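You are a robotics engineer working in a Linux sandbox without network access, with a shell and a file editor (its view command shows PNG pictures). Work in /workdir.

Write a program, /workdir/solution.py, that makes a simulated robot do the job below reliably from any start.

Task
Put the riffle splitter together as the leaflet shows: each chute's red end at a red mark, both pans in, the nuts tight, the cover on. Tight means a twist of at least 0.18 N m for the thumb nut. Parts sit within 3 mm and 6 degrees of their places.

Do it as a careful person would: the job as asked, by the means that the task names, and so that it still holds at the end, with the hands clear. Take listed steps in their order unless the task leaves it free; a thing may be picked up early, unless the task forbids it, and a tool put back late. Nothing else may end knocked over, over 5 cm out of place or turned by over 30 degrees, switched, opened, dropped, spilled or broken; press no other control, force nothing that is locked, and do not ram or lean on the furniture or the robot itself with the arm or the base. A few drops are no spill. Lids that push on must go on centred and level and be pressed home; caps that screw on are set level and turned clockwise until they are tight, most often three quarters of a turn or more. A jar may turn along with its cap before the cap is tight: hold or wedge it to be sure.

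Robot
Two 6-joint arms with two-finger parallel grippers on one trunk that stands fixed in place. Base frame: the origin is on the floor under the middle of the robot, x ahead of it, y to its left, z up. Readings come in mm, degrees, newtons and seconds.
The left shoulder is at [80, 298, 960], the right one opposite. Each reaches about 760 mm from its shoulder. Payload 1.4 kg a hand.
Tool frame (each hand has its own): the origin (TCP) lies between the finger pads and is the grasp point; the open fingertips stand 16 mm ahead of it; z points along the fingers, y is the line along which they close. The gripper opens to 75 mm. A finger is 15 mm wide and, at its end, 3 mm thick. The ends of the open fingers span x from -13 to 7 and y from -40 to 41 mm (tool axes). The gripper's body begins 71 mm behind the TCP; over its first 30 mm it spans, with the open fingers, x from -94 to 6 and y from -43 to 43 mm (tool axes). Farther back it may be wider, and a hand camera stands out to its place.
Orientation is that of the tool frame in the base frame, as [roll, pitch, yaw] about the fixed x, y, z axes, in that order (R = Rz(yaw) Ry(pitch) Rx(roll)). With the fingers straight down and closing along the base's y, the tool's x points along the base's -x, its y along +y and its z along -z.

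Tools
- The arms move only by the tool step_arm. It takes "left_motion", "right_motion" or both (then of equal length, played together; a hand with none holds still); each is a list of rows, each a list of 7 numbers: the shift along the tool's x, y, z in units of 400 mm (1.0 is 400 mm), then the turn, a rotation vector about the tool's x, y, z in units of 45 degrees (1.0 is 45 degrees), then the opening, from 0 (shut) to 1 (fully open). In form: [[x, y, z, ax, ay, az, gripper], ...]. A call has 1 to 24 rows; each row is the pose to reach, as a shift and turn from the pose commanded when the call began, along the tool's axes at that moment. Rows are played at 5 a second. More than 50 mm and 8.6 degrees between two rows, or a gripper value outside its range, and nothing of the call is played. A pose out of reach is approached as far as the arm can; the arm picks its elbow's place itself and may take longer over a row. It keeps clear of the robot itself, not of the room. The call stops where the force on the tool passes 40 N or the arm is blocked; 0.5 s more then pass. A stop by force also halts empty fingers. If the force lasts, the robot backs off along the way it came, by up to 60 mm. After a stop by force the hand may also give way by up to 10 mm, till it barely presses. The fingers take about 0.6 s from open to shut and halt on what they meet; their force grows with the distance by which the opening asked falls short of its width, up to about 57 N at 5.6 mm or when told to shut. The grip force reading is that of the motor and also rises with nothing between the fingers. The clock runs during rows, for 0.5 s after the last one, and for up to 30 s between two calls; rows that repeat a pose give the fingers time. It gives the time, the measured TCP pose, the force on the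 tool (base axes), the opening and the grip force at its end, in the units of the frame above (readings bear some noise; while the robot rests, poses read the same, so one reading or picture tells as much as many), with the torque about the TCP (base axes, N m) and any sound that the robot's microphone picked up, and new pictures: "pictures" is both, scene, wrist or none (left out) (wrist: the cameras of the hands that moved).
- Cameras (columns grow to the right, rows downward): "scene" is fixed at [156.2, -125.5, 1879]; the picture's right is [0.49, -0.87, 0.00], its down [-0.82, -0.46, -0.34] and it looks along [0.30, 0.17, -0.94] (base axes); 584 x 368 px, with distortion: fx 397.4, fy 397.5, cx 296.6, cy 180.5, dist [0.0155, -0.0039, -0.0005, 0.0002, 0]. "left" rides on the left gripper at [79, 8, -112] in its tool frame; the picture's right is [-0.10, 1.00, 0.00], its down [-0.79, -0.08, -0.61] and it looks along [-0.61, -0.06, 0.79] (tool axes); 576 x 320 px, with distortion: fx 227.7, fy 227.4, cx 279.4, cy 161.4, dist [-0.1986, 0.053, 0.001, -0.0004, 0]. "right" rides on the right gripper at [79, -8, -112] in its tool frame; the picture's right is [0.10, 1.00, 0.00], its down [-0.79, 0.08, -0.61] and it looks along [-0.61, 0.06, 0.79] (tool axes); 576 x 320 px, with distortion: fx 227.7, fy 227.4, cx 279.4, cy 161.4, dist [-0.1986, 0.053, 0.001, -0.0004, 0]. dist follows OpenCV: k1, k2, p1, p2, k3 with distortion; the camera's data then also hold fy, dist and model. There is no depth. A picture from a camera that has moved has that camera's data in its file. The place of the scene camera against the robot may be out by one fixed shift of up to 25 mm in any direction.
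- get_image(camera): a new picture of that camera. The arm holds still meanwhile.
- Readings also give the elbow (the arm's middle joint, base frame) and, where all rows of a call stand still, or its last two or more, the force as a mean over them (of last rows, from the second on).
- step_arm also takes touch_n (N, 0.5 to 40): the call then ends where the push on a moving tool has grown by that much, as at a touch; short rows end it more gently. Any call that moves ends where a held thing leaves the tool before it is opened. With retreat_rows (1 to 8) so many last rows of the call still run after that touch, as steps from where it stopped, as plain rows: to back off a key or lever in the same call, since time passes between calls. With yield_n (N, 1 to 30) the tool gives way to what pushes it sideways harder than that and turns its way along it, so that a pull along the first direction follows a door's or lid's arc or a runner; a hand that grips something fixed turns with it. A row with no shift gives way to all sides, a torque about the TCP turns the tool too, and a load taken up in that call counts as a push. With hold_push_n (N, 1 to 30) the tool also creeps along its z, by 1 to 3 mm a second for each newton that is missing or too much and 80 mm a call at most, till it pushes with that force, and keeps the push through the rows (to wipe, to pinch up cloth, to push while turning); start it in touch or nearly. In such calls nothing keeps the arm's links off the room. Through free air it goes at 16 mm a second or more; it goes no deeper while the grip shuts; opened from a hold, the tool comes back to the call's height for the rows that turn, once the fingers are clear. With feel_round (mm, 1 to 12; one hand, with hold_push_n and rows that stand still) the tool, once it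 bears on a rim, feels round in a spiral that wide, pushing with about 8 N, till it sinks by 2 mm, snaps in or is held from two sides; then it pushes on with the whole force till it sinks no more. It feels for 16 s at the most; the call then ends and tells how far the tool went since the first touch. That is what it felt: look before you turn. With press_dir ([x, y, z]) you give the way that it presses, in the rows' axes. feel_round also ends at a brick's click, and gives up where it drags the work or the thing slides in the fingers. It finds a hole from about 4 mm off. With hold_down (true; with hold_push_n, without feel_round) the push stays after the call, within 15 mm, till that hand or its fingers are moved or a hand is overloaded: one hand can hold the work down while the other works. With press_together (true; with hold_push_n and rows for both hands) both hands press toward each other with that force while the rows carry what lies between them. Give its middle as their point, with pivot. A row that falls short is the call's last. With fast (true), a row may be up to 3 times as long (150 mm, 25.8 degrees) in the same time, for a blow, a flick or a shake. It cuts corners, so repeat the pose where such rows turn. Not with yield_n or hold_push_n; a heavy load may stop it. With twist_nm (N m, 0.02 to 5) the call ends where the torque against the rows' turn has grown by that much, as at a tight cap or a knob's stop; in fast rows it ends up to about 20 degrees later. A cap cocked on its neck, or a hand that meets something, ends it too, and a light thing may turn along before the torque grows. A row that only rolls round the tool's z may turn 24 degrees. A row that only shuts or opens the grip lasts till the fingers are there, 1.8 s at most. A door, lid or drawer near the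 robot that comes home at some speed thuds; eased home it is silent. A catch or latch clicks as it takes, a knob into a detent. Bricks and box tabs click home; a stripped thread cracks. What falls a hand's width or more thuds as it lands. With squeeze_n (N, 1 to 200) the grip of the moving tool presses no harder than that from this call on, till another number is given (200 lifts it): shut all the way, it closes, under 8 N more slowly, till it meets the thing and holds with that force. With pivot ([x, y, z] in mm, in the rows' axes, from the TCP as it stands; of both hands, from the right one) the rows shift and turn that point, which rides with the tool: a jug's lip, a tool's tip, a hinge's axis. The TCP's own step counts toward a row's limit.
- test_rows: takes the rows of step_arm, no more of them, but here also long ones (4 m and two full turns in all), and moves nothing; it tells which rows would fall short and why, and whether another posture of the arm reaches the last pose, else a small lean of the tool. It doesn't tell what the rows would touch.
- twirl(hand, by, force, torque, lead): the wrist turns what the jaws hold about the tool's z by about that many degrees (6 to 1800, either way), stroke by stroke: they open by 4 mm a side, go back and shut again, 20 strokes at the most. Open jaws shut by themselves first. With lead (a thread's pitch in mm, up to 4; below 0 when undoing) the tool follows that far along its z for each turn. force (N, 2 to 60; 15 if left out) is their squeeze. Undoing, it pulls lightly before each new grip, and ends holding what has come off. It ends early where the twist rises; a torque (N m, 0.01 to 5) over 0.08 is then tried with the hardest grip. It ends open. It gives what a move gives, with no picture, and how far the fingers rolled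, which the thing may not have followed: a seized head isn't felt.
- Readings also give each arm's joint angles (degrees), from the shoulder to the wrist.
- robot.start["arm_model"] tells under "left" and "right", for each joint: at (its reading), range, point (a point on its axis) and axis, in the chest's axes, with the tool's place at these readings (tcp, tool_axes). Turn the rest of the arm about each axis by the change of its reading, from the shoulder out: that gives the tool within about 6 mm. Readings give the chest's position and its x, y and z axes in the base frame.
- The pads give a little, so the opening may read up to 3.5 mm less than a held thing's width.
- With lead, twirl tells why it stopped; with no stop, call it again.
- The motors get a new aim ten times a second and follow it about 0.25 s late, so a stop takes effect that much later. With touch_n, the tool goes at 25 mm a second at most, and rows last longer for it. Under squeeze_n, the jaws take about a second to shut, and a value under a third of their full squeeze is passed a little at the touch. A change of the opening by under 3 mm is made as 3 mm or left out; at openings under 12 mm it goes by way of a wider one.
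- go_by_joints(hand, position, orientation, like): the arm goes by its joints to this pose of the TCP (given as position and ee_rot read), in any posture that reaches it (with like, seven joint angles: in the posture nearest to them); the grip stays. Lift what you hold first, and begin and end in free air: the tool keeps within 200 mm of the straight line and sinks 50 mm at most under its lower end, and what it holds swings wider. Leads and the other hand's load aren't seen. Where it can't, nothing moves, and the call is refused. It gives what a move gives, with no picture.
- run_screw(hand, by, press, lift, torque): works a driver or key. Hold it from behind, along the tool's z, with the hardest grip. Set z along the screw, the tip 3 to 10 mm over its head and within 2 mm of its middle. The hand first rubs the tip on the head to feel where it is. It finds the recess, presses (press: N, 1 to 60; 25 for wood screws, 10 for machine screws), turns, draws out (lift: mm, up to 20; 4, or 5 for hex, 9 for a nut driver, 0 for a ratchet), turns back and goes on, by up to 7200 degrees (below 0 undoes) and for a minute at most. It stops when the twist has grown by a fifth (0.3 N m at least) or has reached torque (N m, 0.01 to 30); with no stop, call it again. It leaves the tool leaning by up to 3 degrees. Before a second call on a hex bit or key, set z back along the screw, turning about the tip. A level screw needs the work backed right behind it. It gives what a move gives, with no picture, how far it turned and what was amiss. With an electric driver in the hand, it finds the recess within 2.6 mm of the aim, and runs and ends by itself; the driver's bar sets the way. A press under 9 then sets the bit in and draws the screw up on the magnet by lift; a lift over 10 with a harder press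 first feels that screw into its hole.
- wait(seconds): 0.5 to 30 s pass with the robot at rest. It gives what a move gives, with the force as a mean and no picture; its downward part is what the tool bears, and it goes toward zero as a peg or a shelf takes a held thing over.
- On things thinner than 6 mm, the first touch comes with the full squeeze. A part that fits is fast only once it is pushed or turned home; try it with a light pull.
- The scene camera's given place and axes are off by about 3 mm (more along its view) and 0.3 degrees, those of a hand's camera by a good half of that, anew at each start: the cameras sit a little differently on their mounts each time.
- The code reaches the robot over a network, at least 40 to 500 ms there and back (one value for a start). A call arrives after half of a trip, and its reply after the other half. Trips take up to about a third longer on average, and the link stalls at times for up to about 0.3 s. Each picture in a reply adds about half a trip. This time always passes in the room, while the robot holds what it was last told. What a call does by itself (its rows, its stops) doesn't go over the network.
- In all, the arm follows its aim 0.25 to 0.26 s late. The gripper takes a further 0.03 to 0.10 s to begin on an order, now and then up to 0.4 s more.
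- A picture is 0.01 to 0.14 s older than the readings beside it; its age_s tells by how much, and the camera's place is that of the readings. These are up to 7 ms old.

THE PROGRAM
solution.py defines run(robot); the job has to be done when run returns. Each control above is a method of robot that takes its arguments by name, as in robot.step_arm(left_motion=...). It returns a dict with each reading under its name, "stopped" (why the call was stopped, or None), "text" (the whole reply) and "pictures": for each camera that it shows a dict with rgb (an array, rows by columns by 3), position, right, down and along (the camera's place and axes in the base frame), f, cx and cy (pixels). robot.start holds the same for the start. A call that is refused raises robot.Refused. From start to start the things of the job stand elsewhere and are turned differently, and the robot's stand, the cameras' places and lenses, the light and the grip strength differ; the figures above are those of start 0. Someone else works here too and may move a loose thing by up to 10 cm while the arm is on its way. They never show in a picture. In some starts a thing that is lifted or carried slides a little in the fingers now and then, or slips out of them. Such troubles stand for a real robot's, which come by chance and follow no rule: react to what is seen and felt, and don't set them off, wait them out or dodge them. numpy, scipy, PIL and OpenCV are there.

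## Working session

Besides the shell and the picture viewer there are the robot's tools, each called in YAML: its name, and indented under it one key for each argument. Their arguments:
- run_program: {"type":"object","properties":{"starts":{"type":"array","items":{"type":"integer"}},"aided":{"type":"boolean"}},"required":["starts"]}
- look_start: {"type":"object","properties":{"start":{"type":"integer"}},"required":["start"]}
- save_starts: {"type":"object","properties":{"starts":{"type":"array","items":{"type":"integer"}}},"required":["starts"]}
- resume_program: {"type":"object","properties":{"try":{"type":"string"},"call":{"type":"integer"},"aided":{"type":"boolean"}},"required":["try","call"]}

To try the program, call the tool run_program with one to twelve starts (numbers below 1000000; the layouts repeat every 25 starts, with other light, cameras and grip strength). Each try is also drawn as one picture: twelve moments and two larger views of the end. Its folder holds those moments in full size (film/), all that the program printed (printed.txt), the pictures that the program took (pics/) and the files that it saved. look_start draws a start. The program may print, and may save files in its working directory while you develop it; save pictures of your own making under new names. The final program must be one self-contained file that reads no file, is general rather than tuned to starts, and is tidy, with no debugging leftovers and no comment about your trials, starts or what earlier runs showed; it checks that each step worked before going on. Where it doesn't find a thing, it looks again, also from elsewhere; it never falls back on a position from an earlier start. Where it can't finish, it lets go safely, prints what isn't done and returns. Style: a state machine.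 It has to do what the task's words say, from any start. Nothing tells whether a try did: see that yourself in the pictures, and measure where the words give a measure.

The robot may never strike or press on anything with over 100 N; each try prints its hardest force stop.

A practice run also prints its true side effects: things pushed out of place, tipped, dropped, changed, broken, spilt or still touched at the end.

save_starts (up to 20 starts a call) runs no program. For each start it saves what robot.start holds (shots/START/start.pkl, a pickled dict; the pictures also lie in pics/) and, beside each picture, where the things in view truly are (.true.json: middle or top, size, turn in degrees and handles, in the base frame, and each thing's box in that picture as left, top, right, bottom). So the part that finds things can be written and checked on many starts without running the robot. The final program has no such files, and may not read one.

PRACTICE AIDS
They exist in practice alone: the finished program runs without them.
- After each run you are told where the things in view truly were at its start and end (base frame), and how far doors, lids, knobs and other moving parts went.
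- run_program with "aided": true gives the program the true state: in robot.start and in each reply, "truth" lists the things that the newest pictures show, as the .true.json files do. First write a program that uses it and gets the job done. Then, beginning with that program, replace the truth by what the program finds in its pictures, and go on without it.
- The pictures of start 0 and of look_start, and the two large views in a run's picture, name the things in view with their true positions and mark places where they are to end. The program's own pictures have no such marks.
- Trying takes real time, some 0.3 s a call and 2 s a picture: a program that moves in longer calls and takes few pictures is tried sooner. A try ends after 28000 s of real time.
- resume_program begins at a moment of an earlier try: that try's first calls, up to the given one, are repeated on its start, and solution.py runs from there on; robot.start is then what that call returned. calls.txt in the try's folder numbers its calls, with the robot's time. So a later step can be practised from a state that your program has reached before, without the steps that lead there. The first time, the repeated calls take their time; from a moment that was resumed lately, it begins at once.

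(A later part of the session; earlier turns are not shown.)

```bash
cd /workdir; cat > explib.py <<'EOF'
import numpy as np, pickle, time
from scipy.spatial.transform import Rotation as Rot
def RPY(r): return Rot.from_euler('xyz', r, degrees=True).as_matrix()
def Rz(a): return Rot.from_euler('z', a, degrees=True).as_matrix()
def Ry(a): return Rot.from_euler('y', a, degrees=True).as_matrix()
def Rx(a): return Rot.from_euler('x', a, degrees=True).as_matrix()
DOWN = np.diag([-1.,1.,-1.])
class Arm:
    def __init__(s, robot, side):
        s.r, s.side = robot, side
        s.read(robot.start); s.cp, s.cR = s.p.copy(), s.R.copy(); s.g = 1.0
    def read(s, d):
        s.last = d
        s.p = np.array(d[s.side+'_position'], float); s.R = RPY(d[s.side+'_ee_rot'])
    def move(s, p=None, R=None, g=None, step=40, astep=8, hold=0, **kw):
        p = s.cp if p is None else np.array(p, float); R = s.cR if R is None else R
        g = s.g if g is None else g
        while True:
            d = s.cR.T @ (p - s.cp); w = Rot.from_matrix(s.cR.T @ R).as_rotvec(degrees=True)
            n = int(max(1, np.ceil(np.linalg.norm(d)/step), np.ceil(np.linalg.norm(w)/astep)))
            m = min(n, 24-hold)
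            rows = [[*(d*i/n/400), *(w*i/n/45), g] for i in range(1, m+1)]
            k = dict(kw)
            if m == n: rows += [rows[-1]]*hold
            else: k.pop('pictures', None)
            rep = s.r.step_arm(**{s.side+'_motion': [[float(x) for x in r] for r in rows]}, **k)
            s.cp = s.cp + s.cR @ d*m/n; s.cR = s.cR @ Rot.from_rotvec(w*m/n, degrees=True).as_matrix(); s.g = g
            s.read(rep)
            if rep['stopped']: print('STOP', rep['stopped']); s.cp, s.cR = s.p.copy(), s.R.copy(); return rep
            if m == n: return rep
    def err(s):
        return np.round(s.p - s.cp, 1), np.round(Rot.from_matrix(s.R @ s.cR.T).as_rotvec(degrees=True), 1)
EOF
cat > solution.py <<'EOF'
import sys, os
sys.path.insert(0, '/workdir')
import numpy as np, pickle
EOF
cat explib.py >> solution.py
cat >> solution.py <<'EOF'

def run(robot):
    print(os.getcwd(), os.listdir('.'), os.path.exists('/workdir/explib.py'), [a for a in dir(robot) if not a.startswith('_')])
    print(robot.start.get('truth'))
    L = Arm(robot, 'left'); log = []
    def shot(p, R, **kw):
        rep = L.move(p, R, pictures='wrist', hold=2, **kw)
        print(p, L.err(), rep['left_joint angles'], rep['left_contact_force'], rep['clock']); log.append(rep)
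        return rep
    rep = shot([400, 200, 1020], DOWN)
    print(rep['text']); print(rep.keys())
    # leaflet
    for z in (1060, 980):
        for y in (160, 30, -100):
            shot([640 if z > 1000 else 620, y, z], Ry(-40) @ DOWN)
    shot([560, 30, 1020], Ry(-40) @ DOWN)
    shot([520, 34, 960], DOWN)
    shot([450, 34, 920], DOWN)
    shot([480, 34, 900], DOWN)
    shot([480, 100, 900], DOWN)
    shot([480, -40, 900], DOWN)
    shot([400, 34, 900], DOWN)
    shot([400, 34, 860], Ry(-25) @ DOWN)
    shot([400, 34, 930], DOWN)
    shot([380, 222, 900], DOWN)
    shot([380, 222, 830], DOWN)
    shot([380, 222, 830], Rz(45) @ DOWN)
    shot([380, 222, 830], Rz(90) @ DOWN)
    shot([530, 309, 860], DOWN)
    shot([650, 376, 860], DOWN)
    pickle.dump(log, open('log.pkl', 'wb'))
EOF
```

```text
(no output)
```

run_program:
  starts: [0]
  aided: true

```text
start 0: the program ran to its end; ended at 39 s after 22 calls; force stops 0; side effects: none; picture: runs/004_start0/film.png
truly, at the start (base frame, mm): splitter frame middle [513.0, 34.0, 805.0], turned -92.0 degrees; chute middle [364.0, 160.0, 765.0], turned 175.0 degrees; chute middle [380.0, 222.0, 765.0], turned 85.0 degrees; chute middle [379.0, 289.0, 765.0], turned 72.0 degrees; chute middle [384.0, 345.0, 765.0], turned -109.0 degrees; chute middle [411.0, 417.0, 765.0], turned 94.0 degrees; chute middle [481.0, 234.0, 765.0], turned -176.0 degrees; chute middle [478.0, 283.0, 765.0], turned 90.0 degrees; chute middle [454.0, 326.0, 765.0], turned -119.0 degrees; chute middle [475.0, 378.0, 765.0], turned -83.0 degrees; chute middle [457.0, 470.0, 765.0], turned 115.0 degrees; catch pan middle [551.0, 309.0, 761.0], turned -91.0 degrees; catch pan middle [698.0, 376.0, 761.0],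 turned -119.0 degrees; hopper middle [422.0, -292.0, 763.0], turned 91.0 degrees; dust cover middle [564.0, -236.0, 756.0], turned -91.0 degrees; thumb nut middle [672.0, -215.0, 748.0], turned 116.0 degrees
truly, at the end (base frame, mm): splitter frame middle [513.0, 34.0, 805.0], turned -92.0 degrees; chute middle [364.0, 160.0, 765.0], turned 175.0 degrees; chute middle [380.0, 222.0, 765.0], turned 85.0 degrees; chute middle [379.0, 289.0, 765.0], turned 72.0 degrees; chute middle [384.0, 345.0, 765.0], turned -109.0 degrees; chute middle [411.0, 417.0, 765.0], turned 94.0 degrees; chute middle [481.0, 234.0, 765.0], turned -176.0 degrees; chute middle [478.0, 283.0, 765.0], turned 90.0 degrees; chute middle [454.0, 326.0, 765.0], turned -119.0 degrees; chute middle [475.0, 378.0, 765.0], turned -83.0 degrees; chute middle [457.0, 470.0, 765.0], turned 115.0 degrees; catch pan middle [551.0, 309.0, 761.0], turned -91.0 degrees; catch pan middle [698.0, 376.0, 761.0], turned -119.0 degrees; hopper middle [422.0, -292.0, 763.0], turned 91.0 degrees; dust cover middle [564.0, -236.0, 756.0], turned -91.0 degrees; thumb nut middle [672.0, -215.0, 748.0], turned 116.0 degrees
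truly, parts that move: brown sample box lid flap turns from 90 (shut) to 0 (open) degrees: 0 at the start, 0 to 0 on the way, 0 at the end
.7,  -16.2]), array([-0. , 11.7,  1.1])) [-17.4, 28.3, 0.0, 74.5, 49.8, 82.4, -14.5] [2.7, 0.3, 1.9] 7.7
[620, 30, 980] (array([-105.3,  265. ,  -26.3]), array([-0.2, 12.8, -0.9])) [0.5, 25.1, 0.0, 81.3, 46.4, 89.6, -0.2] [7.9, -0.6, 1.4] 9.6
[620, -100, 980] (array([-106.6,  265.3,  -12.4]), array([-0.4, 10.7, -1. ])) [17.9, 28.0, 0.0, 74.4, 49.2, 97.8, 15.1] [-7.3, 2.9, -3.5] 11.5
[560, 30, 1020] (array([-93. , 268.8, -10.1]), array([ 0.1, 10.9,  0.8])) [0.4, 12.6, 0.0, 85.8, 52.5, 90.7, 1.0] [6.3, 0.1, 2.7] 13.3
[520, 34, 960] (array([-101.1,  265.3,    9.5]), array([-0. ,  3.9,  0.2])) [0.1, 34.2, 0.0, 63.2, 86.5, 90.0, 0.3] [-4.8, -0.6, -2.3] 15.0
[450, 34, 920] (array([-103.1,  265.1,   12.7]), array([-0. ,  5.8,  0.1])) [0.2, 19.0, 0.0, 94.4, 72.4, 90.0, 0.2] [5.9, -0.4, 0.9] 16.7
[480, 34, 900] (array([-110.7,  264.9,   12.5]), array([-0. ,  5.5,  0. ])) [0.2, 24.5, 0.0, 91.4, 69.7, 90.0, 0.2] [-5.1, -0.6, -1.0] 17.9
[480, 100, 900] (array([-105.7,  264.3,   13.7]), array([-0.1,  4.4,  0.8])) [-10.0, 25.7, 0.0, 89.1, 69.6, 90.6, -9.2] [-6.2, -0.4, -1.3] 19.4
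[480, -40, 900] (array([-107.1,  267.5,   13. ]), array([ 0.1,  4.7, -0.7])) [11.3, 26.1, 0.0, 88.7, 69.8, 89.3, 10.6] [-5.1, 1.3, -1.0] 21.3
[400, 34, 900] (array([-104.9,  264.8,   17. ]), array([-0.2,  5.8,  0.6])) [-0.1, 8.8, 0.0, 110.9, 66.1, 89.7, 0.5] [4.4, -0.3, 0.4] 22.9
[400, 34, 860] (array([-106.9,  265.8,   18.8]), array([0.1, 5.7, 0.2])) [0.2, -12.6, 0.0, 139.0, 34.2, 90.2, 0.3] [3.5, -0.6, 0.6] 24.8
[400, 34, 930] (array([-104.7,  266. ,   18.7]), array([-0.4,  4.7,  0. ])) [-0.2, 6.4, 0.0, 106.0, 72.3, 89.6, -0.2] [-4.5, -1.0, -1.9] 26.7
[380, 222, 900] (array([-109.5,  262.1,   19.6]), array([-0.5,  5.1,  0.6])) [-34.7, 14.9, 0.0, 102.6, 67.0, 92.4, -33.9] [-4.9, -3.0, -1.0] 28.7
[380, 222, 830] (array([-107.7,  266.1,   24.8]), array([-0.1,  4.4,  0.4])) [-35.1, 19.9, 0.0, 111.6, 52.2, 92.4, -34.6] [0.4, -0.4, 1.4] 30.2
[380, 222, 830] (array([-111.2,  263.9,   22.1]), array([-0.2,  4.7, -0.9])) [-40.5, 21.1, 0.0, 110.3, 52.2, 92.9, 3.7] [-2.9, -4.0, 1.0] 32.5
[380, 222, 830] (array([-109.4,  264.7,   17.6]), array([-1.2,  5.5, -0.9])) [-45.8, 20.2, 0.0, 112.4, 52.0, 93.1, 43.4] [4.3, 3.3, -0.4] 34.7
[530, 309, 860] (array([-108.4,  268.3,   14.9]), array([0.8, 4.1, 1. ])) [-33.5, 62.2, 0.0, 35.1, 85.7, 92.8, -32.5] [-9.4, -6.8, -0.7] 38.2
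[650, 376, 860] (array([-218.8,  207.8,    5.8]), array([1.5, 2.9, 0.8])) [-33.5, 65.5, 0.0, 30.5, 85.6, 92.8, -32.7] [3.6, 3.6, 0.9] 39.1
```

```bash
cd /workdir; ls runs/004_start0 runs/004_start0/*/; cat runs/004_start0/printed.txt | cut -c1-600; cat runs/004_start0/calls.txt | cut -c1-300 | head
```

```text
runs/004_start0:
calls.txt
film
film.png
log.pkl
pics
printed.txt
solution.py

runs/004_start0/film/:
00_0s.png
01_5s.png
02_5s.png
03_11s.png
04_17s.png
05_17s.png
06_23s.png
07_23s.png
08_29s.png
09_35s.png
10_35s.png
11_39s.png

runs/004_start0/pics/:
000_left.json
000_left.png
000_right.json
000_right.png
000_scene.json
000_scene.png
001_left.json
001_left.png
002_left.json
002_left.png
003_left.json
003_left.png
004_left.json
004_left.png
006_left.json
006_left.png
007_left.json
007_left.png
008_left.json
008_left.png
010_left.json
010_left.png
011_left.json
011_left.png
012_left.json
012_left.png
014_left.json
014_left.png
015_left.json
015_left.png
016_left.json
016_left.png
017_left.json
017_left.png
019_left.json
019_left.png
020_left.json
020_left.png
021_left.json
021_left.png
023_left.json
023_left.png
024_left.json
024_left.png
025_left.json
025_left.png
027_left.json
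027_left.png
028_left.json
028_left.png
/workdir/runs/004_start0 ['.link', 'solution.py', 'printed.txt', 'pics'] True ['Refused', 'start']
[{'name': 'splitter frame', 'centre': [513.0, 34.0, 805.0], 'size': [284.0, 200.0, 131.0], 'yaw': -92.0, 'tilt': 0, 'foot_top_z': [740.0, 871.0]}, {'name': 'chute', 'centre': [364.0, 160.0, 765.0], 'size': [14.0, 52.0, 50.0], 'yaw': 175.0, 'tilt': 0, 'foot_top_z': [740.0, 790.0]}, {'name': 'chute', 'centre': [380.0, 222.0, 765.0], 'size': [14.0, 52.0, 50.0], 'yaw': 85.0, 'tilt': 0, 'foot_top_z': [740.0, 790.0]}, {'name': 'chute', 'centre': [379.0, 289.0, 765.0], 'size': [14.0, 52.0, 50.0], 'yaw': 72.0, 'tilt': 0, 'foot_top_z': [740.0, 790.0]}, {'name': 'chute', 'centre': [384.0, 345.0, 765.0],
[400, 200, 1020] (array([-16.6,  11.6,  -7.5]), array([-0.7, -1. , -0.6])) [13.4, 23.8, 0.0, 68.1, 87.0, 89.6, 12.8] [-7.0, 2.7, -3.4] 1.4
clock: 1.4
left_position: [383.4, 211.6, 1012.5]
left_ee_rot: [-179.3, 1.0, 179.4]
left_contact_force: [-7.0, 2.7, -3.4]
left_moment: [-0.05, 0.0, -0.05]
left_width: 75.0
left_gripper_force: 0.0
left_joint angles: [13.4, 23.8, 0.0, 68.1, 87.0, 89.6, 12.8]
left_elbow: [182.9, 271.1, 1202.1]
left hand out of reach, approached as far as the arm can: row 4 (row 4: joint 4 at its end (1 is at the shoulder); short by 23.0 mm and 0.0 degrees)
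right_position: [299.3, -397.2, 973.4]
right_ee_rot: [-179.7, -1.0, 179.5]
right_contact_force: [0.4, -0.1, 0.0]
right_moment: [0.0, 0.01, 0.03]
right_width: 75.0
right_gripper_force: 0.0
right_joint angles: [-18.7, 6.7, 0.0, 99.1, 75.0, 90.6, -18.2]
right_elbow: [108.1, -316.1, 1221.8]
left joints allow a turn about the tool's z of: [140.0, -100.0]
chest position: [0.0, -0.0, 960.1]
chest axes: [[1.0, 0.0, 0.0], [0.0, 1.0, 0.0], [0.0, 0.0, 1.0]]
dict_keys(['stopped', 'text', 'clock', 'left_position', 'left_ee_rot', 'left_contact_force', 'left_moment', 'left_width', 'left_gripper_force', 'left_joint angles', 'left_elbow', 'left hand out of reach, approached as far as the arm can', 'right_position', 'right_ee_rot', 'right_contact_force', 'right_moment', 'right_width', 'right_gripper_force', 'right_joint angles', 'right_elbow', "left joints allow a turn about the tool's z of", 'chest position', 'chest axes', 'truth', 'pictures'])
[640, 160, 1060] (array([-87.5,  24.2, -13.5]), array([-1.1, 10.3,  0.2])) [14.2, 49.3, 0.0, 19.3, 82.3, 96.3, 13.1] [-4.8, 1.6, -2.0] 3.2
[640, 30, 1060] (array([-90. , 144.1, -13. ]), array([-0.5, 10.2, -0.7])) [15.5, 50.1, 0.0, 17.6, 83.2, 96.8, 13.3] [-4.0, 1.6, -0.5] 4.3
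[640, -100, 1060] (array([-90.4, 269.7, -14.4]), array([-0.6, 10.3, -0.6])) [16.1, 50.8, 0.0, 16.5, 83.7, 97.1, 13.8] [-2.7, 1.0, -0.5] 5.2
[620, 160, 980] (array([-108.1,  269.7,  -16.2]), array([-0. , 11.7,  1.1])) [-17.4, 28.3, 0.0, 74.5, 49.8, 82.4, -14.5] [2.7, 0.3, 1.9] 7.7
[620, 30, 980] (array([-105.3,  265. ,  -26.3]), array([-0.2, 12.8, -0.9])) [0.5, 25.1, 0.0, 81.3, 46.4, 89.6, -0.2] [7.9, -0.6, 1.4] 9.6
[620, -100, 980] (array([-106.6,  265.3,  -12.4]), array([-0.4, 10.7, -1. ])) [17.9, 28.0, 0.0, 74.4, 49.2, 97.8, 15.1] [-7.3, 2.9, -3.5] 11.5
[560, 30, 1020] (array([-93. , 268.8, -10.1]), array([ 0.1, 10.9,  0.8])) [0.4, 12.6, 0.0, 85.8, 52.5, 90.7, 1.0] [6.3, 0.1, 2.7] 13.3
[520, 34, 960] (array([-101.1,  265.3,    9.5]), array([-0. ,  3.9,  0.2])) [0.1, 34.2, 0.0, 63.2, 86.5, 90.0, 0.3] [-4.8, -0.6, -2.3] 15.0
[450, 34, 920] (array([-103.1,  265.1,   12.7]), array([-0. ,  5.8,  0.1])) [0.2, 19.0, 0.0, 94.4, 72.4, 90.0, 0.2] [5.9, -0.4, 0.9] 16.7
[480, 34, 900] (array([-110.7,  264.9,   12.5]), array([-0. ,  5.5,  0. ])) [0.2, 24.5, 0.0, 91.4, 69.7, 90.0, 0.2] [-5.1, -0.6, -1.0] 17.9
[480, 100, 900] (array([-105.7,  264.3,   13.7]), array([-0.1,  4.4,  0.8])) [-10.0, 25.7, 0.0, 89.1, 69.6, 90.6, -9.2] [-6.2, -0.4, -1.3] 19.4
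[480, -40, 900] (array([-107.1,  267.5,   13. ]), array([ 0.1,  4.7, -0.7])) [11.3, 26.1, 0.0, 88.7, 69.8, 89.3, 10.6] [-5.1, 1.3, -1.0] 21.3
[400, 34, 900] (array([-104.9,  264.8,   17. ]), array([-0.2,  5.8,  0.6])) [-0.1, 8.8, 0.0, 110.9, 66.1, 89.7, 0.5] [4.4, -0.3, 0.4] 22.9
[400, 34, 860] (array([-106.9,  265.8,   18.8]), array([0.1, 5.7, 0.2])) [0.2, -12.6, 0.0, 139.0, 34.2, 90.2, 0.3] [3.5, -0.6, 0.6] 24.8
[400, 34, 930] (array([-104.7,  266. ,   18.7]), array([-0.4,  4.7,  0. ])) [-0.2, 6.4, 0.0, 106.0, 72.3, 89.6, -0.2] [-4.5, -1.0, -1.9] 26.7
[380, 222, 900] (array([-109.5,  262.1,   19.6]), array([-0.5,  5.1,  0.6])) [-34.7, 14.9, 0.0, 102.6, 67.0, 92.4, -33.9] [-4.9, -3.0, -1.0] 28.7
[380, 222, 830] (array([-107.7,  266.1,   24.8]), array([-0.1,  4.4,  0.4])) [-35.1, 19.9, 0.0, 111.6, 52.2, 92.4, -34.6] [0.4, -0.4, 1.4] 30.2
[380, 222, 830] (array([-111.2,  263.9,   22.1]), array([-0.2,  4.7, -0.9])) [-40.5, 21.1, 0.0, 110.3, 52.2, 92.9, 3.7] [-2.9, -4.0, 1.0] 32.5
[380, 222, 830] (array([-109.4,  264.7,   17.6]), array([-1.2,  5.5, -0.9])) [-45.8, 20.2, 0.0, 112.4, 52.0, 93.1, 43.4] [4.3, 3.3, -0.4] 34.7
[530, 309, 860] (array([-108.4,  268.3,   14.9]), array([0.8, 4.1, 1. ])) [-33.5, 62.2, 0.0, 35.1, 85.7, 92.8, -32.5] [-9.4, -6.8, -0.7] 38.2
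[650, 376, 860] (array([-218.8,  207.8,    5.8]), array([1.5, 2.9, 0.8])) [-33.5, 65.5, 0.0, 30.5, 85.6, 92.8, -32.7] [3.6, 3.6, 0.9] 39.1
1 1.4 s step_arm
2 3.2 s step_arm
3 4.3 s step_arm
4 5.2 s step_arm
5 7.7 s step_arm
6 9.6 s step_arm
7 11.5 s step_arm
8 13.3 s step_arm
9 15.0 s step_arm
10 16.7 s step_arm
```

View /workdir/runs/004_start0/film.png

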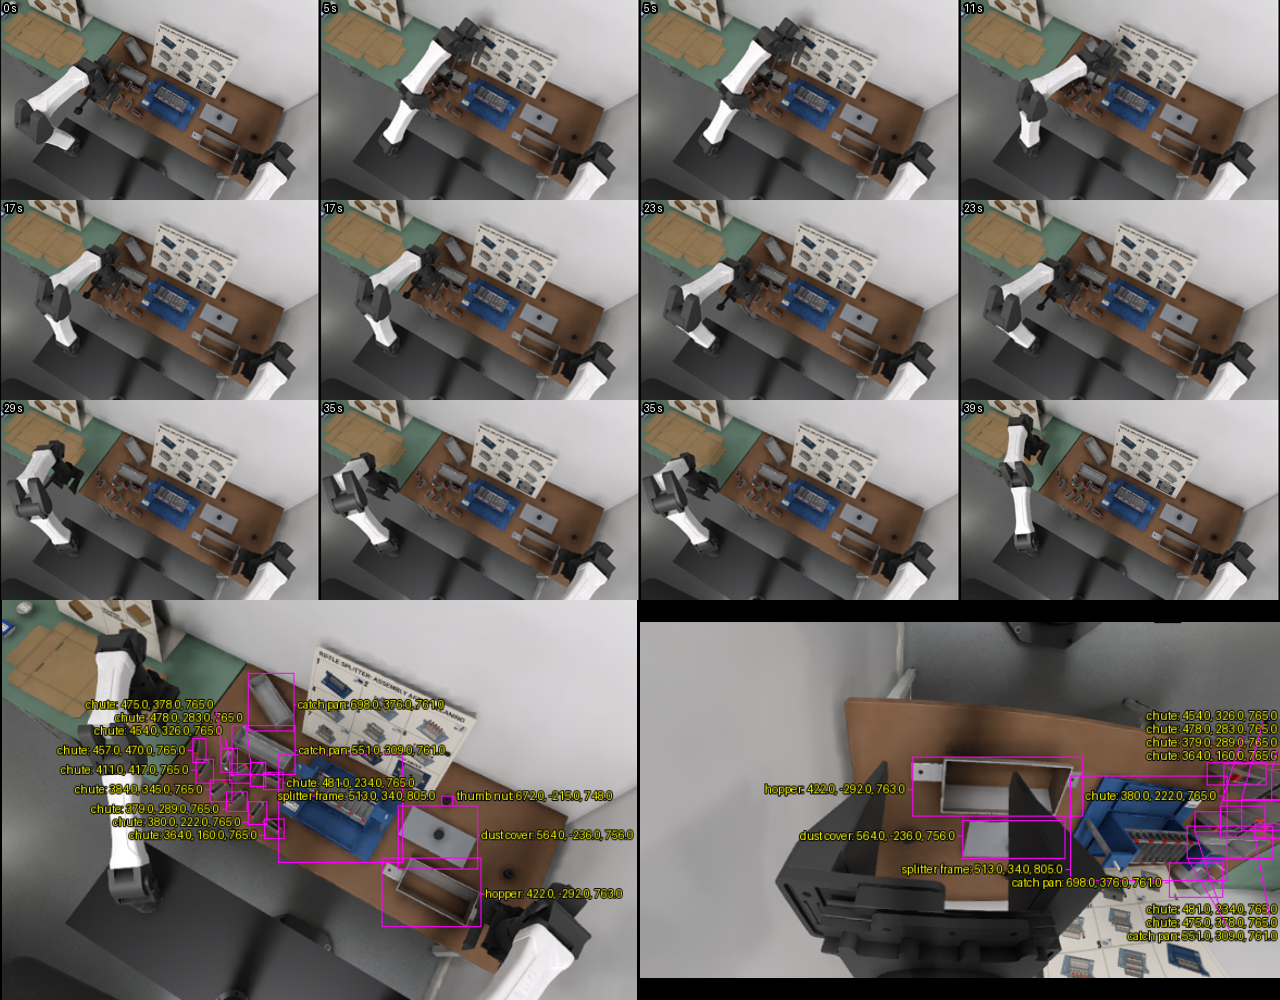

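```bash
cd /workdir; cat > k0.py <<'EOF'
import pickle, numpy as np
from explib import *
np.set_printoptions(precision=2, suppress=True, linewidth=200)
def fk(m,q):
    R=np.array(m['tool_axes']).T; p=np.array(m['tcp'])
    for i in range(6,-1,-1):
        a=np.array(m['axis'][i]); 
        if np.linalg.norm(a)<.5: continue
        a=a/np.linalg.norm(a); Q=Rot.from_rotvec(a*np.radians(q[i]-m['at'][i])).as_matrix(); c=np.array(m['point'][i])
        p=c+Q@(p-c); R=Q@R
    return p+[0,0,960],R
st=pickle.load(open('shots/0/start.pkl','rb')); m=st['arm_model']['left']
for rep in pickle.load(open('runs/004_start0/log.pkl','rb')):
    p,R=fk(m,rep['left_joint angles'])
    Rr=RPY(rep['left_ee_rot']); pic=rep['pictures']['left']
    Rc=np.array([pic['right'],pic['down'],pic['along']]).T
    print(p-rep['left_position'], Rot.from_matrix(R@Rr.T).as_rotvec(degrees=True), Rr.T@(pic['position']-np.array(rep['left_position'])), Rot.from_matrix(Rr.T@Rc).as_rotvec(degrees=True), rep['chest position'], rep.get('left hand out of reach, approached as far as the arm can'))
for s in range(0,25,4):
    st=pickle.load(open(f'shots/{s}/start.pkl','rb'))
    for side in ('left','right'):
        m=st['arm_model'][side]
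        q=[0,0,0,90,90,90,0]
        # zero config points
        out=[]
        for j in range(7):
            mm=dict(m); mm['tcp']=m['point'][j]; qq=list(q); 
            for k in range(j,7): qq[k]=m['at'][k]
            out.append(fk(mm,qq)[0])
        p,R=fk(m,q)
        print(s,side,np.round(out,1).tolist(),p,Rot.from_matrix(R@DOWN).as_rotvec(degrees=True))
EOF
python3 k0.py
```

```text
[ 0.01  0.09 -0.17] [ 0.06  0.02 -0.  ] [  78.16    8.19 -112.19] [-28.45 -31.33  91.85] [0.0, -0.0, 960.1] row 4 (row 4: joint 4 at its end (1 is at the shoulder); short by 23.0 mm and 0.0 degrees)
[-0.09 -0.26 -0.05] [ 0.08  0.01 -0.03] [  78.26    8.1  -111.95] [-28.41 -31.3   91.82] [0.0, -0.0, 960.1] row 6 (row 6: joint 4 at its end (1 is at the shoulder); short by 37.0 mm and 6.0 degrees)
[ 0.07 -0.07 -0.07] [-0.03  0.    0.03] [  78.07    8.29 -112.  ] [-28.43 -31.31  91.76] [0.0, -0.0, 960.1] row 1 (row 1: the arm can't take that pose from this posture; short by 22.0 mm and 0.0 degrees)
[-0.08 -0.5   0.17] [-0.   -0.07 -0.09] [  78.37    8.3  -112.04] [-28.46 -31.36  91.8 ] [0.0, -0.0, 960.1] row 1 (row 1: joint 4 at its end (1 is at the shoulder); short by 27.0 mm and 0.0 degrees)
[ 0.02  0.29 -0.13] [-0.   -0.05  0.01] [  78.2     8.52 -111.83] [-28.43 -31.38  91.79] [0.0, -0.0, 960.1] None
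[-0.09 -0.02 -0.15] [ 0.    0.01 -0.03] [  78.38    8.13 -112.28] [-28.46 -31.38  91.8 ] [0.0, -0.0, 960.1] None
[ 0.15 -0.07 -0.19] [ 0.03 -0.05  0.03] [  78.41    8.03 -111.75] [-28.51 -31.32  91.78] [0.0, -0.0, 960.1] None
[ 0.13 -0.42 -0.13] [-0.05  0.    0.01] [  78.19    8.19 -111.82] [-28.4  -31.35  91.75] [0.0, -0.0, 960.1] None
[-0.09 -0.19 -0.  ] [ 0.02  0.01 -0.01] [  77.99    8.14 -112.26] [-28.43 -31.27  91.79] [0.0, -0.0, 960.1] row 5 (row 5: joint 4 at its end (1 is at the shoulder); short by 9.0 mm and 6.0 degrees)
[-0.38 -0.29  0.01] [ 0.01  0.01 -0.11] [  78.15    8.12 -112.48] [-28.44 -31.32  91.83] [0.0, -0.0, 960.1] None
[-0.51 -0.17 -0.22] [ 0.01  0.11 -0.01] [  78.14    8.1  -112.43] [-28.44 -31.32  91.79] [0.0, -0.0, 960.1] None
[-0.4  -0.07 -0.34] [-0.02  0.05 -0.03] [  78.14    7.97 -112.35] [-28.47 -31.35  91.82] [0.0, -0.0, 960.1] None
[ 0.17 -0.43 -0.21] [ 0.06 -0.04  0.02] [  77.96    7.96 -112.28] [-28.49 -31.31  91.78] [0.0, -0.0, 960.1] None
[-0.27  0.32 -0.04] [-0.05  0.01  0.  ] [  78.26    8.7  -112.4 ] [-28.45 -31.4   91.79] [0.0, -0.0, 960.1] None
[ 0.38 -0.3   0.41] [-0.01 -0.09 -0.09] [  77.79    8.08 -112.1 ] [-28.42 -31.37  91.83] [0.0, -0.0, 960.1] None
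[-0.08 -0.22 -0.17] [-0.02  0.01 -0.01] [  78.18    8.21 -112.53] [-28.47 -31.29  91.75] [0.0, -0.0, 960.1] None
[-0.09 -0.12  0.04] [-0.03 -0.02  0.08] [  78.11    8.33 -112.48] [-28.46 -31.37  91.74] [0.0, -0.0, 960.1] None
[-0.33 -0.11 -0.29] [-0.04  0.01  0.01] [  78.21    8.29 -112.55] [-28.47 -31.31  91.77] [0.0, -0.0, 960.1] None
[ 0.16 -0.15  0.14] [ 0.   -0.12 -0.  ] [  78.26    7.77 -112.47] [-28.45 -31.38  91.73] [0.0, -0.0, 960.1] None
[ 0.42 -0.24  0.1 ] [-0.03 -0.09 -0.07] [  78.53    6.75 -112.55] [-28.44 -31.39  91.79] [0.0, -0.0, 960.1] None
[-0.01  0.07 -0.12] [-0.06 -0.06 -0.05] [  78.33    8.39 -112.38] [-28.46 -31.37  91.81] [0.0, -0.0, 960.1] None
[ 0.22  0.23 -0.13] [-0.02 -0.04 -0.01] [  77.92    8.35 -112.32] [-28.42 -31.36  91.82] [0.0, -0.0, 960.1] row 1 (row 1: joint 4 at its end (1 is at the shoulder); short by 30.0 mm and 0.0 degrees)
0 left [[60.0, 300.0, 919.1], [80.0, 300.0, 960.0], [80.0, 300.0, 960.0], [80.0, 300.0, 1224.0], [325.0, 300.0, 1284.0], [364.5, 300.0, 1209.9], [325.1, 299.9, 1174.7]] [ 280.98  299.97 1043.65] [-0.    0.01 -0.01]
0 right [[60.0, -300.0, 919.1], [80.0, -300.0, 960.0], [80.0, -300.0, 960.0], [80.0, -300.0, 1224.0], [325.1, -300.0, 1284.0], [364.5, -300.0, 1210.0], [325.0, -300.0, 1174.7]] [ 280.94 -299.98 1043.69] [-0.  0. -0.]
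4 left [[60.0, 300.0, 919.1], [80.0, 299.9, 960.0], [80.0, 299.9, 960.0], [79.9, 300.0, 1224.0], [325.0, 300.0, 1284.0], [364.5, 300.0, 1210.1], [325.0, 300.0, 1174.7]] [ 280.93  300.01 1043.67] [ 0. -0.  0.]
4 right [[60.0, -300.0, 919.1], [80.0, -300.0, 960.0], [80.0, -300.0, 960.0], [79.9, -300.0, 1224.0], [325.0, -300.0, 1284.0], [364.5, -300.0, 1210.0], [324.9, -300.0, 1174.8]] [ 281.02 -300.   1043.72] [-0. -0. -0.]
8 left [[60.0, 300.0, 919.1], [80.0, 300.0, 960.0], [80.0, 300.0, 960.0], [80.0, 300.0, 1224.0], [325.0, 299.9, 1284.0], [364.5, 299.9, 1210.0], [325.0, 300.0, 1174.7]] [ 281.01  300.01 1043.68] [-0.  0. -0.]
8 right [[60.0, -300.0, 919.1], [80.0, -300.0, 960.0], [80.0, -300.0, 960.0], [80.0, -300.0, 1224.0], [325.0, -300.0, 1284.0], [364.5, -300.0, 1210.0], [325.1, -300.0, 1174.7]] [ 280.99 -300.   1043.66] [0. 0. 0.]
12 left [[60.0, 300.0, 919.1], [80.0, 299.9, 960.0], [80.0, 299.9, 960.0], [80.0, 300.0, 1224.0], [325.0, 299.9, 1284.0], [364.6, 300.0, 1210.0], [325.1, 300.0, 1174.7]] [ 280.99  299.93 1043.71] [-0.01  0.   -0.  ]
12 right [[60.0, -300.0, 919.1], [80.0, -300.0, 960.0], [80.0, -300.0, 960.0], [80.0, -300.0, 1224.0], [325.0, -300.0, 1284.0], [364.5, -300.0, 1210.0], [325.0, -300.0, 1174.7]] [ 281.02 -299.98 1043.66] [-0.   -0.   -0.01]
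16 left [[60.0, 300.0, 919.1], [80.0, 300.0, 960.0], [80.0, 300.0, 960.0], [80.1, 300.0, 1224.0], [325.1, 300.0, 1284.0], [364.5, 300.0, 1210.0], [325.0, 300.0, 1174.7]] [ 281.02  300.03 1043.71] [ 0.01 -0.    0.  ]
16 right [[60.0, -300.0, 919.1], [80.0, -300.0, 960.0], [80.0, -300.0, 960.0], [80.0, -300.0, 1224.0], [325.0, -300.0, 1284.0], [364.5, -300.0, 1210.1], [325.0, -300.0, 1174.7]] [ 280.97 -300.03 1043.68] [ 0.   -0.   -0.01]
20 left [[60.0, 300.0, 919.1], [80.0, 300.0, 960.0], [80.0, 300.0, 960.0], [80.0, 299.9, 1224.0], [324.9, 300.0, 1284.1], [364.5, 300.0, 1210.0], [325.0, 300.0, 1174.8]] [ 281.01  300.02 1043.71] [ 0.   -0.01 -0.  ]
20 right [[60.0, -300.0, 919.1], [80.0, -300.0, 960.0], [80.0, -300.0, 960.0], [80.0, -300.0, 1224.0], [325.0, -299.9, 1284.0], [364.5, -300.0, 1210.0], [325.0, -300.0, 1174.7]] [ 281.07 -300.03 1043.68] [ 0. -0. -0.]
24 left [[60.0, 300.0, 919.1], [80.0, 300.0, 960.0], [80.0, 300.0, 960.0], [80.0, 300.0, 1224.0], [325.0, 300.0, 1284.0], [364.5, 300.0, 1210.0], [325.0, 300.0, 1174.7]] [ 280.97  299.95 1043.69] [-0.  0.  0.]
24 right [[60.0, -300.0, 919.1], [79.9, -300.0, 960.0], [79.9, -300.0, 960.0], [80.0, -300.0, 1224.0], [325.0, -300.0, 1284.0], [364.5, -300.0, 1210.1], [325.0, -300.0, 1174.7]] [ 280.99 -299.96 1043.69] [-0.  0.  0.]
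```

```bash
cd /workdir; cat >> explib.py <<'EOF'

LIM = np.array([[-148,173],[-88,118],[2,175],[-88,88],[2,178],[-118,118]], float)
FA = np.degrees(np.arctan2(60, 245)); L1, L2 = 264.0, np.hypot(245, 60)
def ik(side, p, R):
    sg = 1 if side == 'left' else -1
    W = np.asarray(p, float) + R @ [-44, 0, -166.3] - [60, 300*sg, 960]
    psi = np.degrees(np.arctan2(W[1], W[0]))
    phi, t5, t6 = Rot.from_matrix(Rz(-psi) @ R @ DOWN).as_euler('YXZ', degrees=True)
    r = np.hypot(W[0], W[1]) - 20 + 74*np.sin(np.radians(phi)); z = W[2] + 74*np.cos(np.radians(phi))
    d = np.hypot(r, z); c = (d*d - L1*L1 - L2*L2)/(2*L1*L2)
    if c > 1: return None
    b = np.arccos(c)
    q2 = np.degrees(np.arctan2(r, z) - np.arctan2(L2*np.sin(b), L1 + L2*np.cos(b))); q3 = np.degrees(b) + FA
    return np.array([-sg*psi, q2, q3, phi + 180 - q2 - q3, 90 + sg*t5, sg*t6])
def ok(side, p, R, m=3):
    q = ik(side, p, R)
    return q is not None and q[2] > 28 and (q > LIM[:,0]+m).all() and (q < LIM[:,1]-m).all()
def lean(side, p, yaw=0, t0=0):
    sg = 1 if side == 'left' else -1
    psi = np.degrees(np.arctan2(p[1]-300*sg, p[0]-60))
    for t in range(t0, 91, 2):
        R = Rz(psi) @ Ry(-t) @ Rz(yaw-psi) @ DOWN
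        if ok(side, p, R): return R, t
    return None, None
def fk(side, q):
    sg = 1 if side == 'left' else -1
    A = Rz(-sg*q[0]); p = np.array([60, 300*sg, 960.]) + A @ [20,0,0]
    A = A @ Ry(q[1]); p = p + A @ [0,0,264]
    A = A @ Ry(q[2]-90); p = p + A @ [245,0,60]
    A = A @ Ry(q[3]-90); p = p + A @ [0,0,-74]
    A = A @ Rx(sg*(q[4]-90)) @ Rz(sg*q[5]) @ DOWN
    return p + A @ [44,0,166.3], A
def jmove(arm, p, R, g=None, **kw):
    """joint-space interpolation to a pose"""
    q0, q1 = ik(arm.side, arm.cp, arm.cR), ik(arm.side, p, R)
    g = arm.g if g is None else g
    n = 1
    while True:
        P = [fk(arm.side, q0 + (q1-q0)*i/n) for i in range(n+1)]
        if all(np.linalg.norm(a[0]-b[0]) < 45 and Rot.from_matrix(a[1].T@b[1]).magnitude() < np.radians(8) for a, b in zip(P, P[1:])): break
        n += 1
    P = P[1:] + [P[-1]]*2
    while P:
        part, P = P[:24], P[24:]
        rows = [[*map(float, arm.cR.T@(a-arm.cp)/400), *map(float, Rot.from_matrix(arm.cR.T@b).as_rotvec(degrees=True)/45), g] for a, b in part]
        k = dict(kw)
        if P: k.pop('pictures', None)
        rep = arm.r.step_arm(**{arm.side+'_motion': rows}, **k)
        arm.cp, arm.cR = part[-1]; arm.g = g; arm.read(rep)
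        for key in rep:
            if 'reach' in key: print(key, rep[key])
        if rep['stopped']: print('STOP', rep['stopped']); arm.cp, arm.cR = arm.p.copy(), arm.R.copy(); break
    return rep
EOF
python3 -c "
from explib import *
import pickle
np.set_printoptions(precision=1, suppress=True, linewidth=200)
st=pickle.load(open('shots/1/start.pkl','rb'))
for s in ('left','right'):
    q=ik(s,st[s+'_position'],RPY(st[s+'_ee_rot'])); print(q, st[s+'_joint angles'], fk(s,q)[0])
for z in (780,850,900,960):
    print(z)
    for y in range(400,-260,-50):
        print(y,[lean('left',[x,y,z])[1] for x in range(350,760,50)])
"
cat > solution.py <<'EOF'
import sys, os
sys.path.insert(0, '/workdir')
from explib import *

def run(robot):
    L = Arm(robot, 'left'); Rr = Arm(robot, 'right'); log = []
    def shot(A, p, yaw=0, t0=0, **kw):
        R, t = lean(A.side, p, yaw, t0)
        if R is None: print('no', p); return
        rep = jmove(A, np.array(p, float), R, pictures='wrist', **kw)
        print(len(log), A.side, p, t, A.err(), rep[A.side+'_joint angles'], rep[A.side+'_contact_force'], rep['clock']); log.append(rep)
        return rep
    shot(L, [400, 200, 1000], 0, 30)
    # leaflet
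    for p in ([620, 170, 1040], [620, 50, 1040], [590, -40, 1040], [600,-20,950], [620, 60, 950], [630, 170, 950], [640,200,900]):
        shot(L, p, 0, 50)
    shot(L, [500, 150, 980])
    for p in ([520, 34, 960], [450, 34, 920], [480, 34, 900], [480, 100, 900], [480, -40, 900], [520,34,890], [560, 34, 900], [400, 34, 900], [400,34,840], [400,34,930]):
        shot(L, p)
    shot(L, [380, 222, 900]); shot(L, [380, 222, 820]); shot(L, [350, 222, 820], 45); shot(L, [360, 222, 820], 90); shot(L, [360, 222, 820], -45)
    shot(L, [340, 160, 820], 0); shot(L, [340, 160, 820], -90); shot(L, [340, 160, 860], 0)
    shot(L, [530, 309, 860]); shot(L, [530, 309, 820]); shot(L, [660, 376, 840]); shot(L, [400, 300, 950])
    for p in ([400,-290,900],[400,-290,830],[400,-180,830],[400,-400,830],[540,-236,850],[540,-236,810],[650,-215,830],[660,-215,790],[560,-90,900],[490,-90,900],[430,-90,900]):
        shot(Rr, p)
    pickle.dump(log, open('log.pkl', 'wb'))
EOF
```

```text
[-41.7   5.  100.6  74.5  90.2 -41.2] [-41.8, 5.0, 0.0, 100.6, 74.6, 90.2, -41.2] [235.6 496.4 974.8]
[45.7 19.6 81.9 78.4 90.1 44.8] [45.7, 19.6, 0.0, 81.9, 78.4, 90.1, 44.8] [268.3 -42.7 978.2]
780
400 [0, 0, 0, 0, 4, 16, 28, 40, 54]
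350 [0, 0, 0, 0, 2, 14, 26, 38, 52]
300 [0, 0, 0, 0, 2, 14, 26, 38, 52]
250 [0, 0, 0, 0, 2, 14, 26, 38, 52]
200 [0, 0, 0, 0, 4, 16, 28, 40, 54]
150 [0, 0, 0, 0, 8, 18, 30, 42, 56]
100 [0, 0, 0, 0, 10, 22, 34, 46, 60]
50 [0, 0, 0, 4, 16, 26, 38, 50, 68]
0 [0, 0, 0, 10, 20, 32, 42, 56, 82]
-50 [0, 0, 8, 18, 26, 38, 50, 66, None]
-100 [0, 8, 16, 24, 34, 44, 58, None, None]
-150 [8, 16, 24, 32, 42, 54, 72, None, None]
-200 [18, 26, 32, 42, 52, 68, None, None, None]
-250 [28, 36, 44, 54, 68, None, None, None, None]
850
400 [0, 0, 0, 0, 8, 20, 30, 42, 56]
350 [0, 0, 0, 0, 6, 18, 30, 40, 54]
300 [0, 0, 0, 0, 6, 18, 28, 40, 54]
250 [0, 0, 0, 0, 6, 18, 30, 40, 54]
200 [0, 0, 0, 0, 8, 20, 30, 42, 56]
150 [0, 0, 0, 0, 10, 22, 32, 44, 58]
100 [0, 0, 0, 4, 14, 24, 36, 48, 62]
50 [0, 0, 0, 8, 18, 30, 40, 52, 66]
0 [0, 0, 4, 14, 24, 34, 44, 58, 76]
-50 [0, 2, 12, 20, 30, 40, 50, 64, None]
-100 [2, 10, 18, 28, 36, 46, 58, 76, None]
-150 [12, 18, 26, 36, 44, 56, 70, None, None]
-200 [22, 28, 36, 44, 54, 66, None, None, None]
-250 [32, 38, 46, 54, 66, None, None, None, None]
900
400 [0, 0, 0, 2, 12, 22, 34, 46, 58]
350 [0, 0, 0, 0, 10, 22, 32, 44, 56]
300 [0, 0, 0, 0, 10, 20, 32, 44, 56]
250 [0, 0, 0, 0, 10, 22, 32, 44, 56]
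200 [0, 0, 0, 2, 12, 22, 34, 46, 58]
150 [0, 0, 0, 4, 14, 26, 36, 48, 60]
100 [0, 0, 0, 6, 18, 28, 38, 50, 64]
50 [0, 0, 2, 12, 22, 32, 42, 54, 68]
0 [0, 0, 8, 18, 28, 38, 48, 60, 76]
-50 [0, 6, 14, 24, 34, 42, 54, 66, None]
-100 [6, 14, 22, 30, 40, 50, 60, 76, None]
-150 [16, 22, 30, 38, 48, 58, 70, None, None]
-200 [24, 32, 38, 46, 56, 68, None, None, None]
-250 [34, 40, 48, 56, 68, 90, None, None, None]
960
400 [0, 0, 2, 8, 18, 28, 40, 50, 62]
350 [0, 0, 0, 8, 16, 28, 38, 48, 60]
300 [0, 0, 0, 8, 16, 26, 38, 48, 60]
250 [0, 0, 0, 8, 16, 28, 38, 48, 60]
200 [0, 0, 2, 8, 18, 28, 40, 50, 62]
150 [0, 0, 4, 10, 20, 30, 42, 52, 64]
100 [0, 0, 6, 14, 24, 34, 44, 54, 68]
50 [0, 4, 10, 18, 28, 38, 48, 58, 72]
0 [2, 8, 14, 24, 32, 42, 52, 64, 80]
-50 [6, 12, 20, 30, 38, 48, 58, 70, None]
-100 [12, 20, 28, 36, 44, 54, 66, 80, None]
-150 [22, 28, 36, 44, 52, 62, 74, None, None]
-200 [30, 36, 44, 52, 60, 72, None, None, None]
-250 [40, 46, 52, 60, 72, 90, None, None, None]
```

run_program:
  starts: [0]

```text
start 0: the program ran to its end; ended at 81 s after 42 calls; force stops 0; side effects: none; picture: runs/005_start0/film.png
truly, at the start (base frame, mm): splitter frame middle [513.0, 34.0, 805.0], turned -92.0 degrees; chute middle [364.0, 160.0, 765.0], turned 175.0 degrees; chute middle [380.0, 222.0, 765.0], turned 85.0 degrees; chute middle [379.0, 289.0, 765.0], turned 72.0 degrees; chute middle [384.0, 345.0, 765.0], turned -109.0 degrees; chute middle [411.0, 417.0, 765.0], turned 94.0 degrees; chute middle [481.0, 234.0, 765.0], turned -176.0 degrees; chute middle [478.0, 283.0, 765.0], turned 90.0 degrees; chute middle [454.0, 326.0, 765.0], turned -119.0 degrees; chute middle [475.0, 378.0, 765.0], turned -83.0 degrees; chute middle [457.0,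 470.0, 765.0], turned 115.0 degrees; catch pan middle [551.0, 309.0, 761.0], turned -91.0 degrees; catch pan middle [698.0, 376.0, 761.0], turned -119.0 degrees; hopper middle [422.0, -292.0, 763.0], turned 91.0 degrees; dust cover middle [564.0, -236.0, 756.0], turned -91.0 degrees; thumb nut middle [672.0, -215.0, 748.0], turned 116.0 degrees
truly, at the end (base frame, mm): splitter frame middle [513.0, 34.0, 805.0], turned -92.0 degrees; chute middle [364.0, 160.0, 765.0], turned 175.0 degrees; chute middle [380.0, 222.0, 765.0], turned 85.0 degrees; chute middle [379.0, 289.0, 765.0], turned 72.0 degrees; chute middle [384.0, 345.0, 765.0], turned -109.0 degrees; chute middle [411.0, 417.0, 765.0], turned 94.0 degrees; chute middle [481.0, 234.0, 765.0], turned -176.0 degrees; chute middle [478.0, 283.0, 765.0], turned 90.0 degrees; chute middle [454.0, 326.0, 765.0], turned -119.0 degrees; chute middle [475.0, 378.0, 765.0], turned -83.0 degrees; chute middle [457.0, 470.0, 765.0], turned 115.0 degrees; catch pan middle [551.0, 309.0, 761.0], turned -91.0 degrees; catch pan middle [698.0, 376.0, 761.0], turned -119.0 degrees; hopper middle [422.0, -292.0, 763.0], turned 91.0 degrees; dust cover middle [564.0, -236.0, 756.0], turned -91.0 degrees; thumb nut middle [672.0, -215.0, 748.0], turned 116.0 degrees
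-4.5, 2.7, 1.3] 46.7
25 left [340, 160, 820] 0 (array([-0.7,  1.6, -4.6]), array([0.6, 1.2, 1.1])) [33.0, 25.2, 0.0, 113.3, 42.8, 89.8, -55.9] [4.5, -3.7, -2.1] 50.2
26 left [340, 160, 860] 0 (array([-5.7,  1. , -9.2]), array([ 0.6,  1.5, -0.9])) [23.7, 24.1, 0.0, 105.7, 51.8, 89.9, 22.7] [0.1, -0.5, -3.2] 53.7
27 left [530, 309, 860] 2 (array([0.8, 2.9, 6. ]), array([ 0.5, -1. ,  0.8])) [-1.2, 60.9, 0.0, 38.3, 77.8, 90.5, -0.4] [-9.1, -0.6, -1.8] 56.4
28 left [530, 309, 820] 0 (array([0.3, 2.5, 7.7]), array([ 0.5, -0.7,  0.6])) [-1.2, 64.9, 0.0, 39.6, 74.7, 90.4, -0.6] [1.7, 0.4, 1.7] 57.6
29 left [660, 376, 840] 32 (array([-2. ,  0.4,  9.3]), array([0.3, 0.2, 0.4])) [-6.6, 65.9, 0.0, 35.8, 46.5, 90.8, -6.5] [-13.1, -1.5, -0.1] 59.7
30 left [400, 300, 950] 0 (array([ 4.3,  2.4, -4.4]), array([ 0.3,  0.1, -0.2])) [-0.2, 26.3, 0.0, 79.9, 73.9, 90.3, -0.4] [6.8, 0.7, 2.1] 62.4
31 right [400, -290, 900] 0 (array([-6. , -0.3,  0.5]), array([-0.2,  0.5,  0.4])) [1.6, 25.8, 0.0, 91.1, 63.6, 90.1, 1.1] [-5.9, 0.4, -0.3] 64.4
32 right [400, -290, 830] 0 (array([ 1.6, -0.3,  4.9]), array([-0.1, -0.4,  0.4])) [1.5, 31.3, 0.0, 98.3, 50.0, 90.1, 1.1] [1.0, 0.7, 1.2] 65.9
33 right [400, -180, 830] 0 (array([-3.2,  0.8,  3.3]), array([ 0.3, -0.4,  0.7])) [17.6, 34.1, 0.0, 94.2, 51.2, 89.8, 16.9] [-6.8, -2.3, 0.4] 67.5
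34 right [400, -400, 830] 0 (array([ 1.6, -1.7,  3. ]), array([-0.5, -0.4, -0.7])) [-14.7, 34.0, 0.0, 94.4, 51.1, 90.4, -14.0] [2.0, -0.9, 0.3] 69.6
35 right [540, -236, 850] 4 (array([ 4.5,  1.9, 10.5]), array([ 0.1, -1.5,  0.7])) [7.2, 64.9, 0.0, 31.5, 78.1, 90.0, 6.5] [-11.5, -1.3, -0.1] 71.9
36 right [540, -236, 810] 2 (array([1.4, 2. , 8.8]), array([ 0. , -0.6,  0.7])) [7.2, 69.1, 0.0, 33.2, 75.1, 90.0, 6.5] [-9.6, -1.0, 0.3] 73.2
37 right [650, -215, 830] 28 (array([-0.4, -2.6, 10. ]), array([-0.5, -0. ,  0. ])) [7.4, 71.6, 0.0, 25.4, 55.0, 90.0, 7.3] [-10.3, -1.9, 1.0] 75.0
38 right [660, -215, 790] 30 (array([5.7, 0.2, 7.8]), array([ 0.2, -1.1,  0.3])) [7.3, 73.1, 0.0, 33.1, 42.7, 89.5, 7.2] [9.0, 1.4, 2.8] 76.3
39 right [560, -90, 900] 20 (array([  2.8,   0.2, -15.3]), array([-0.5,  0.8,  0.6])) [20.9, 64.7, 0.0, 27.2, 69.1, 89.3, 20.3] [6.1, 2.8, -1.6] 78.4
40 right [490, -90, 900] 6 (array([  0.7,  -0.2, -12.2]), array([-0.1,  1.4,  0.5])) [23.6, 61.1, 0.0, 33.0, 81.3, 89.3, 23.2] [4.1, 2.5, -1.1] 79.8
41 right [430, -90, 900] 0 (array([ 0.4, -1.3, -6.6]), array([-0. ,  1.1,  0.6])) [26.6, 47.9, 0.0, 56.7, 76.3, 89.6, 26.0] [9.3, 4.3, 1.7] 81.3
```

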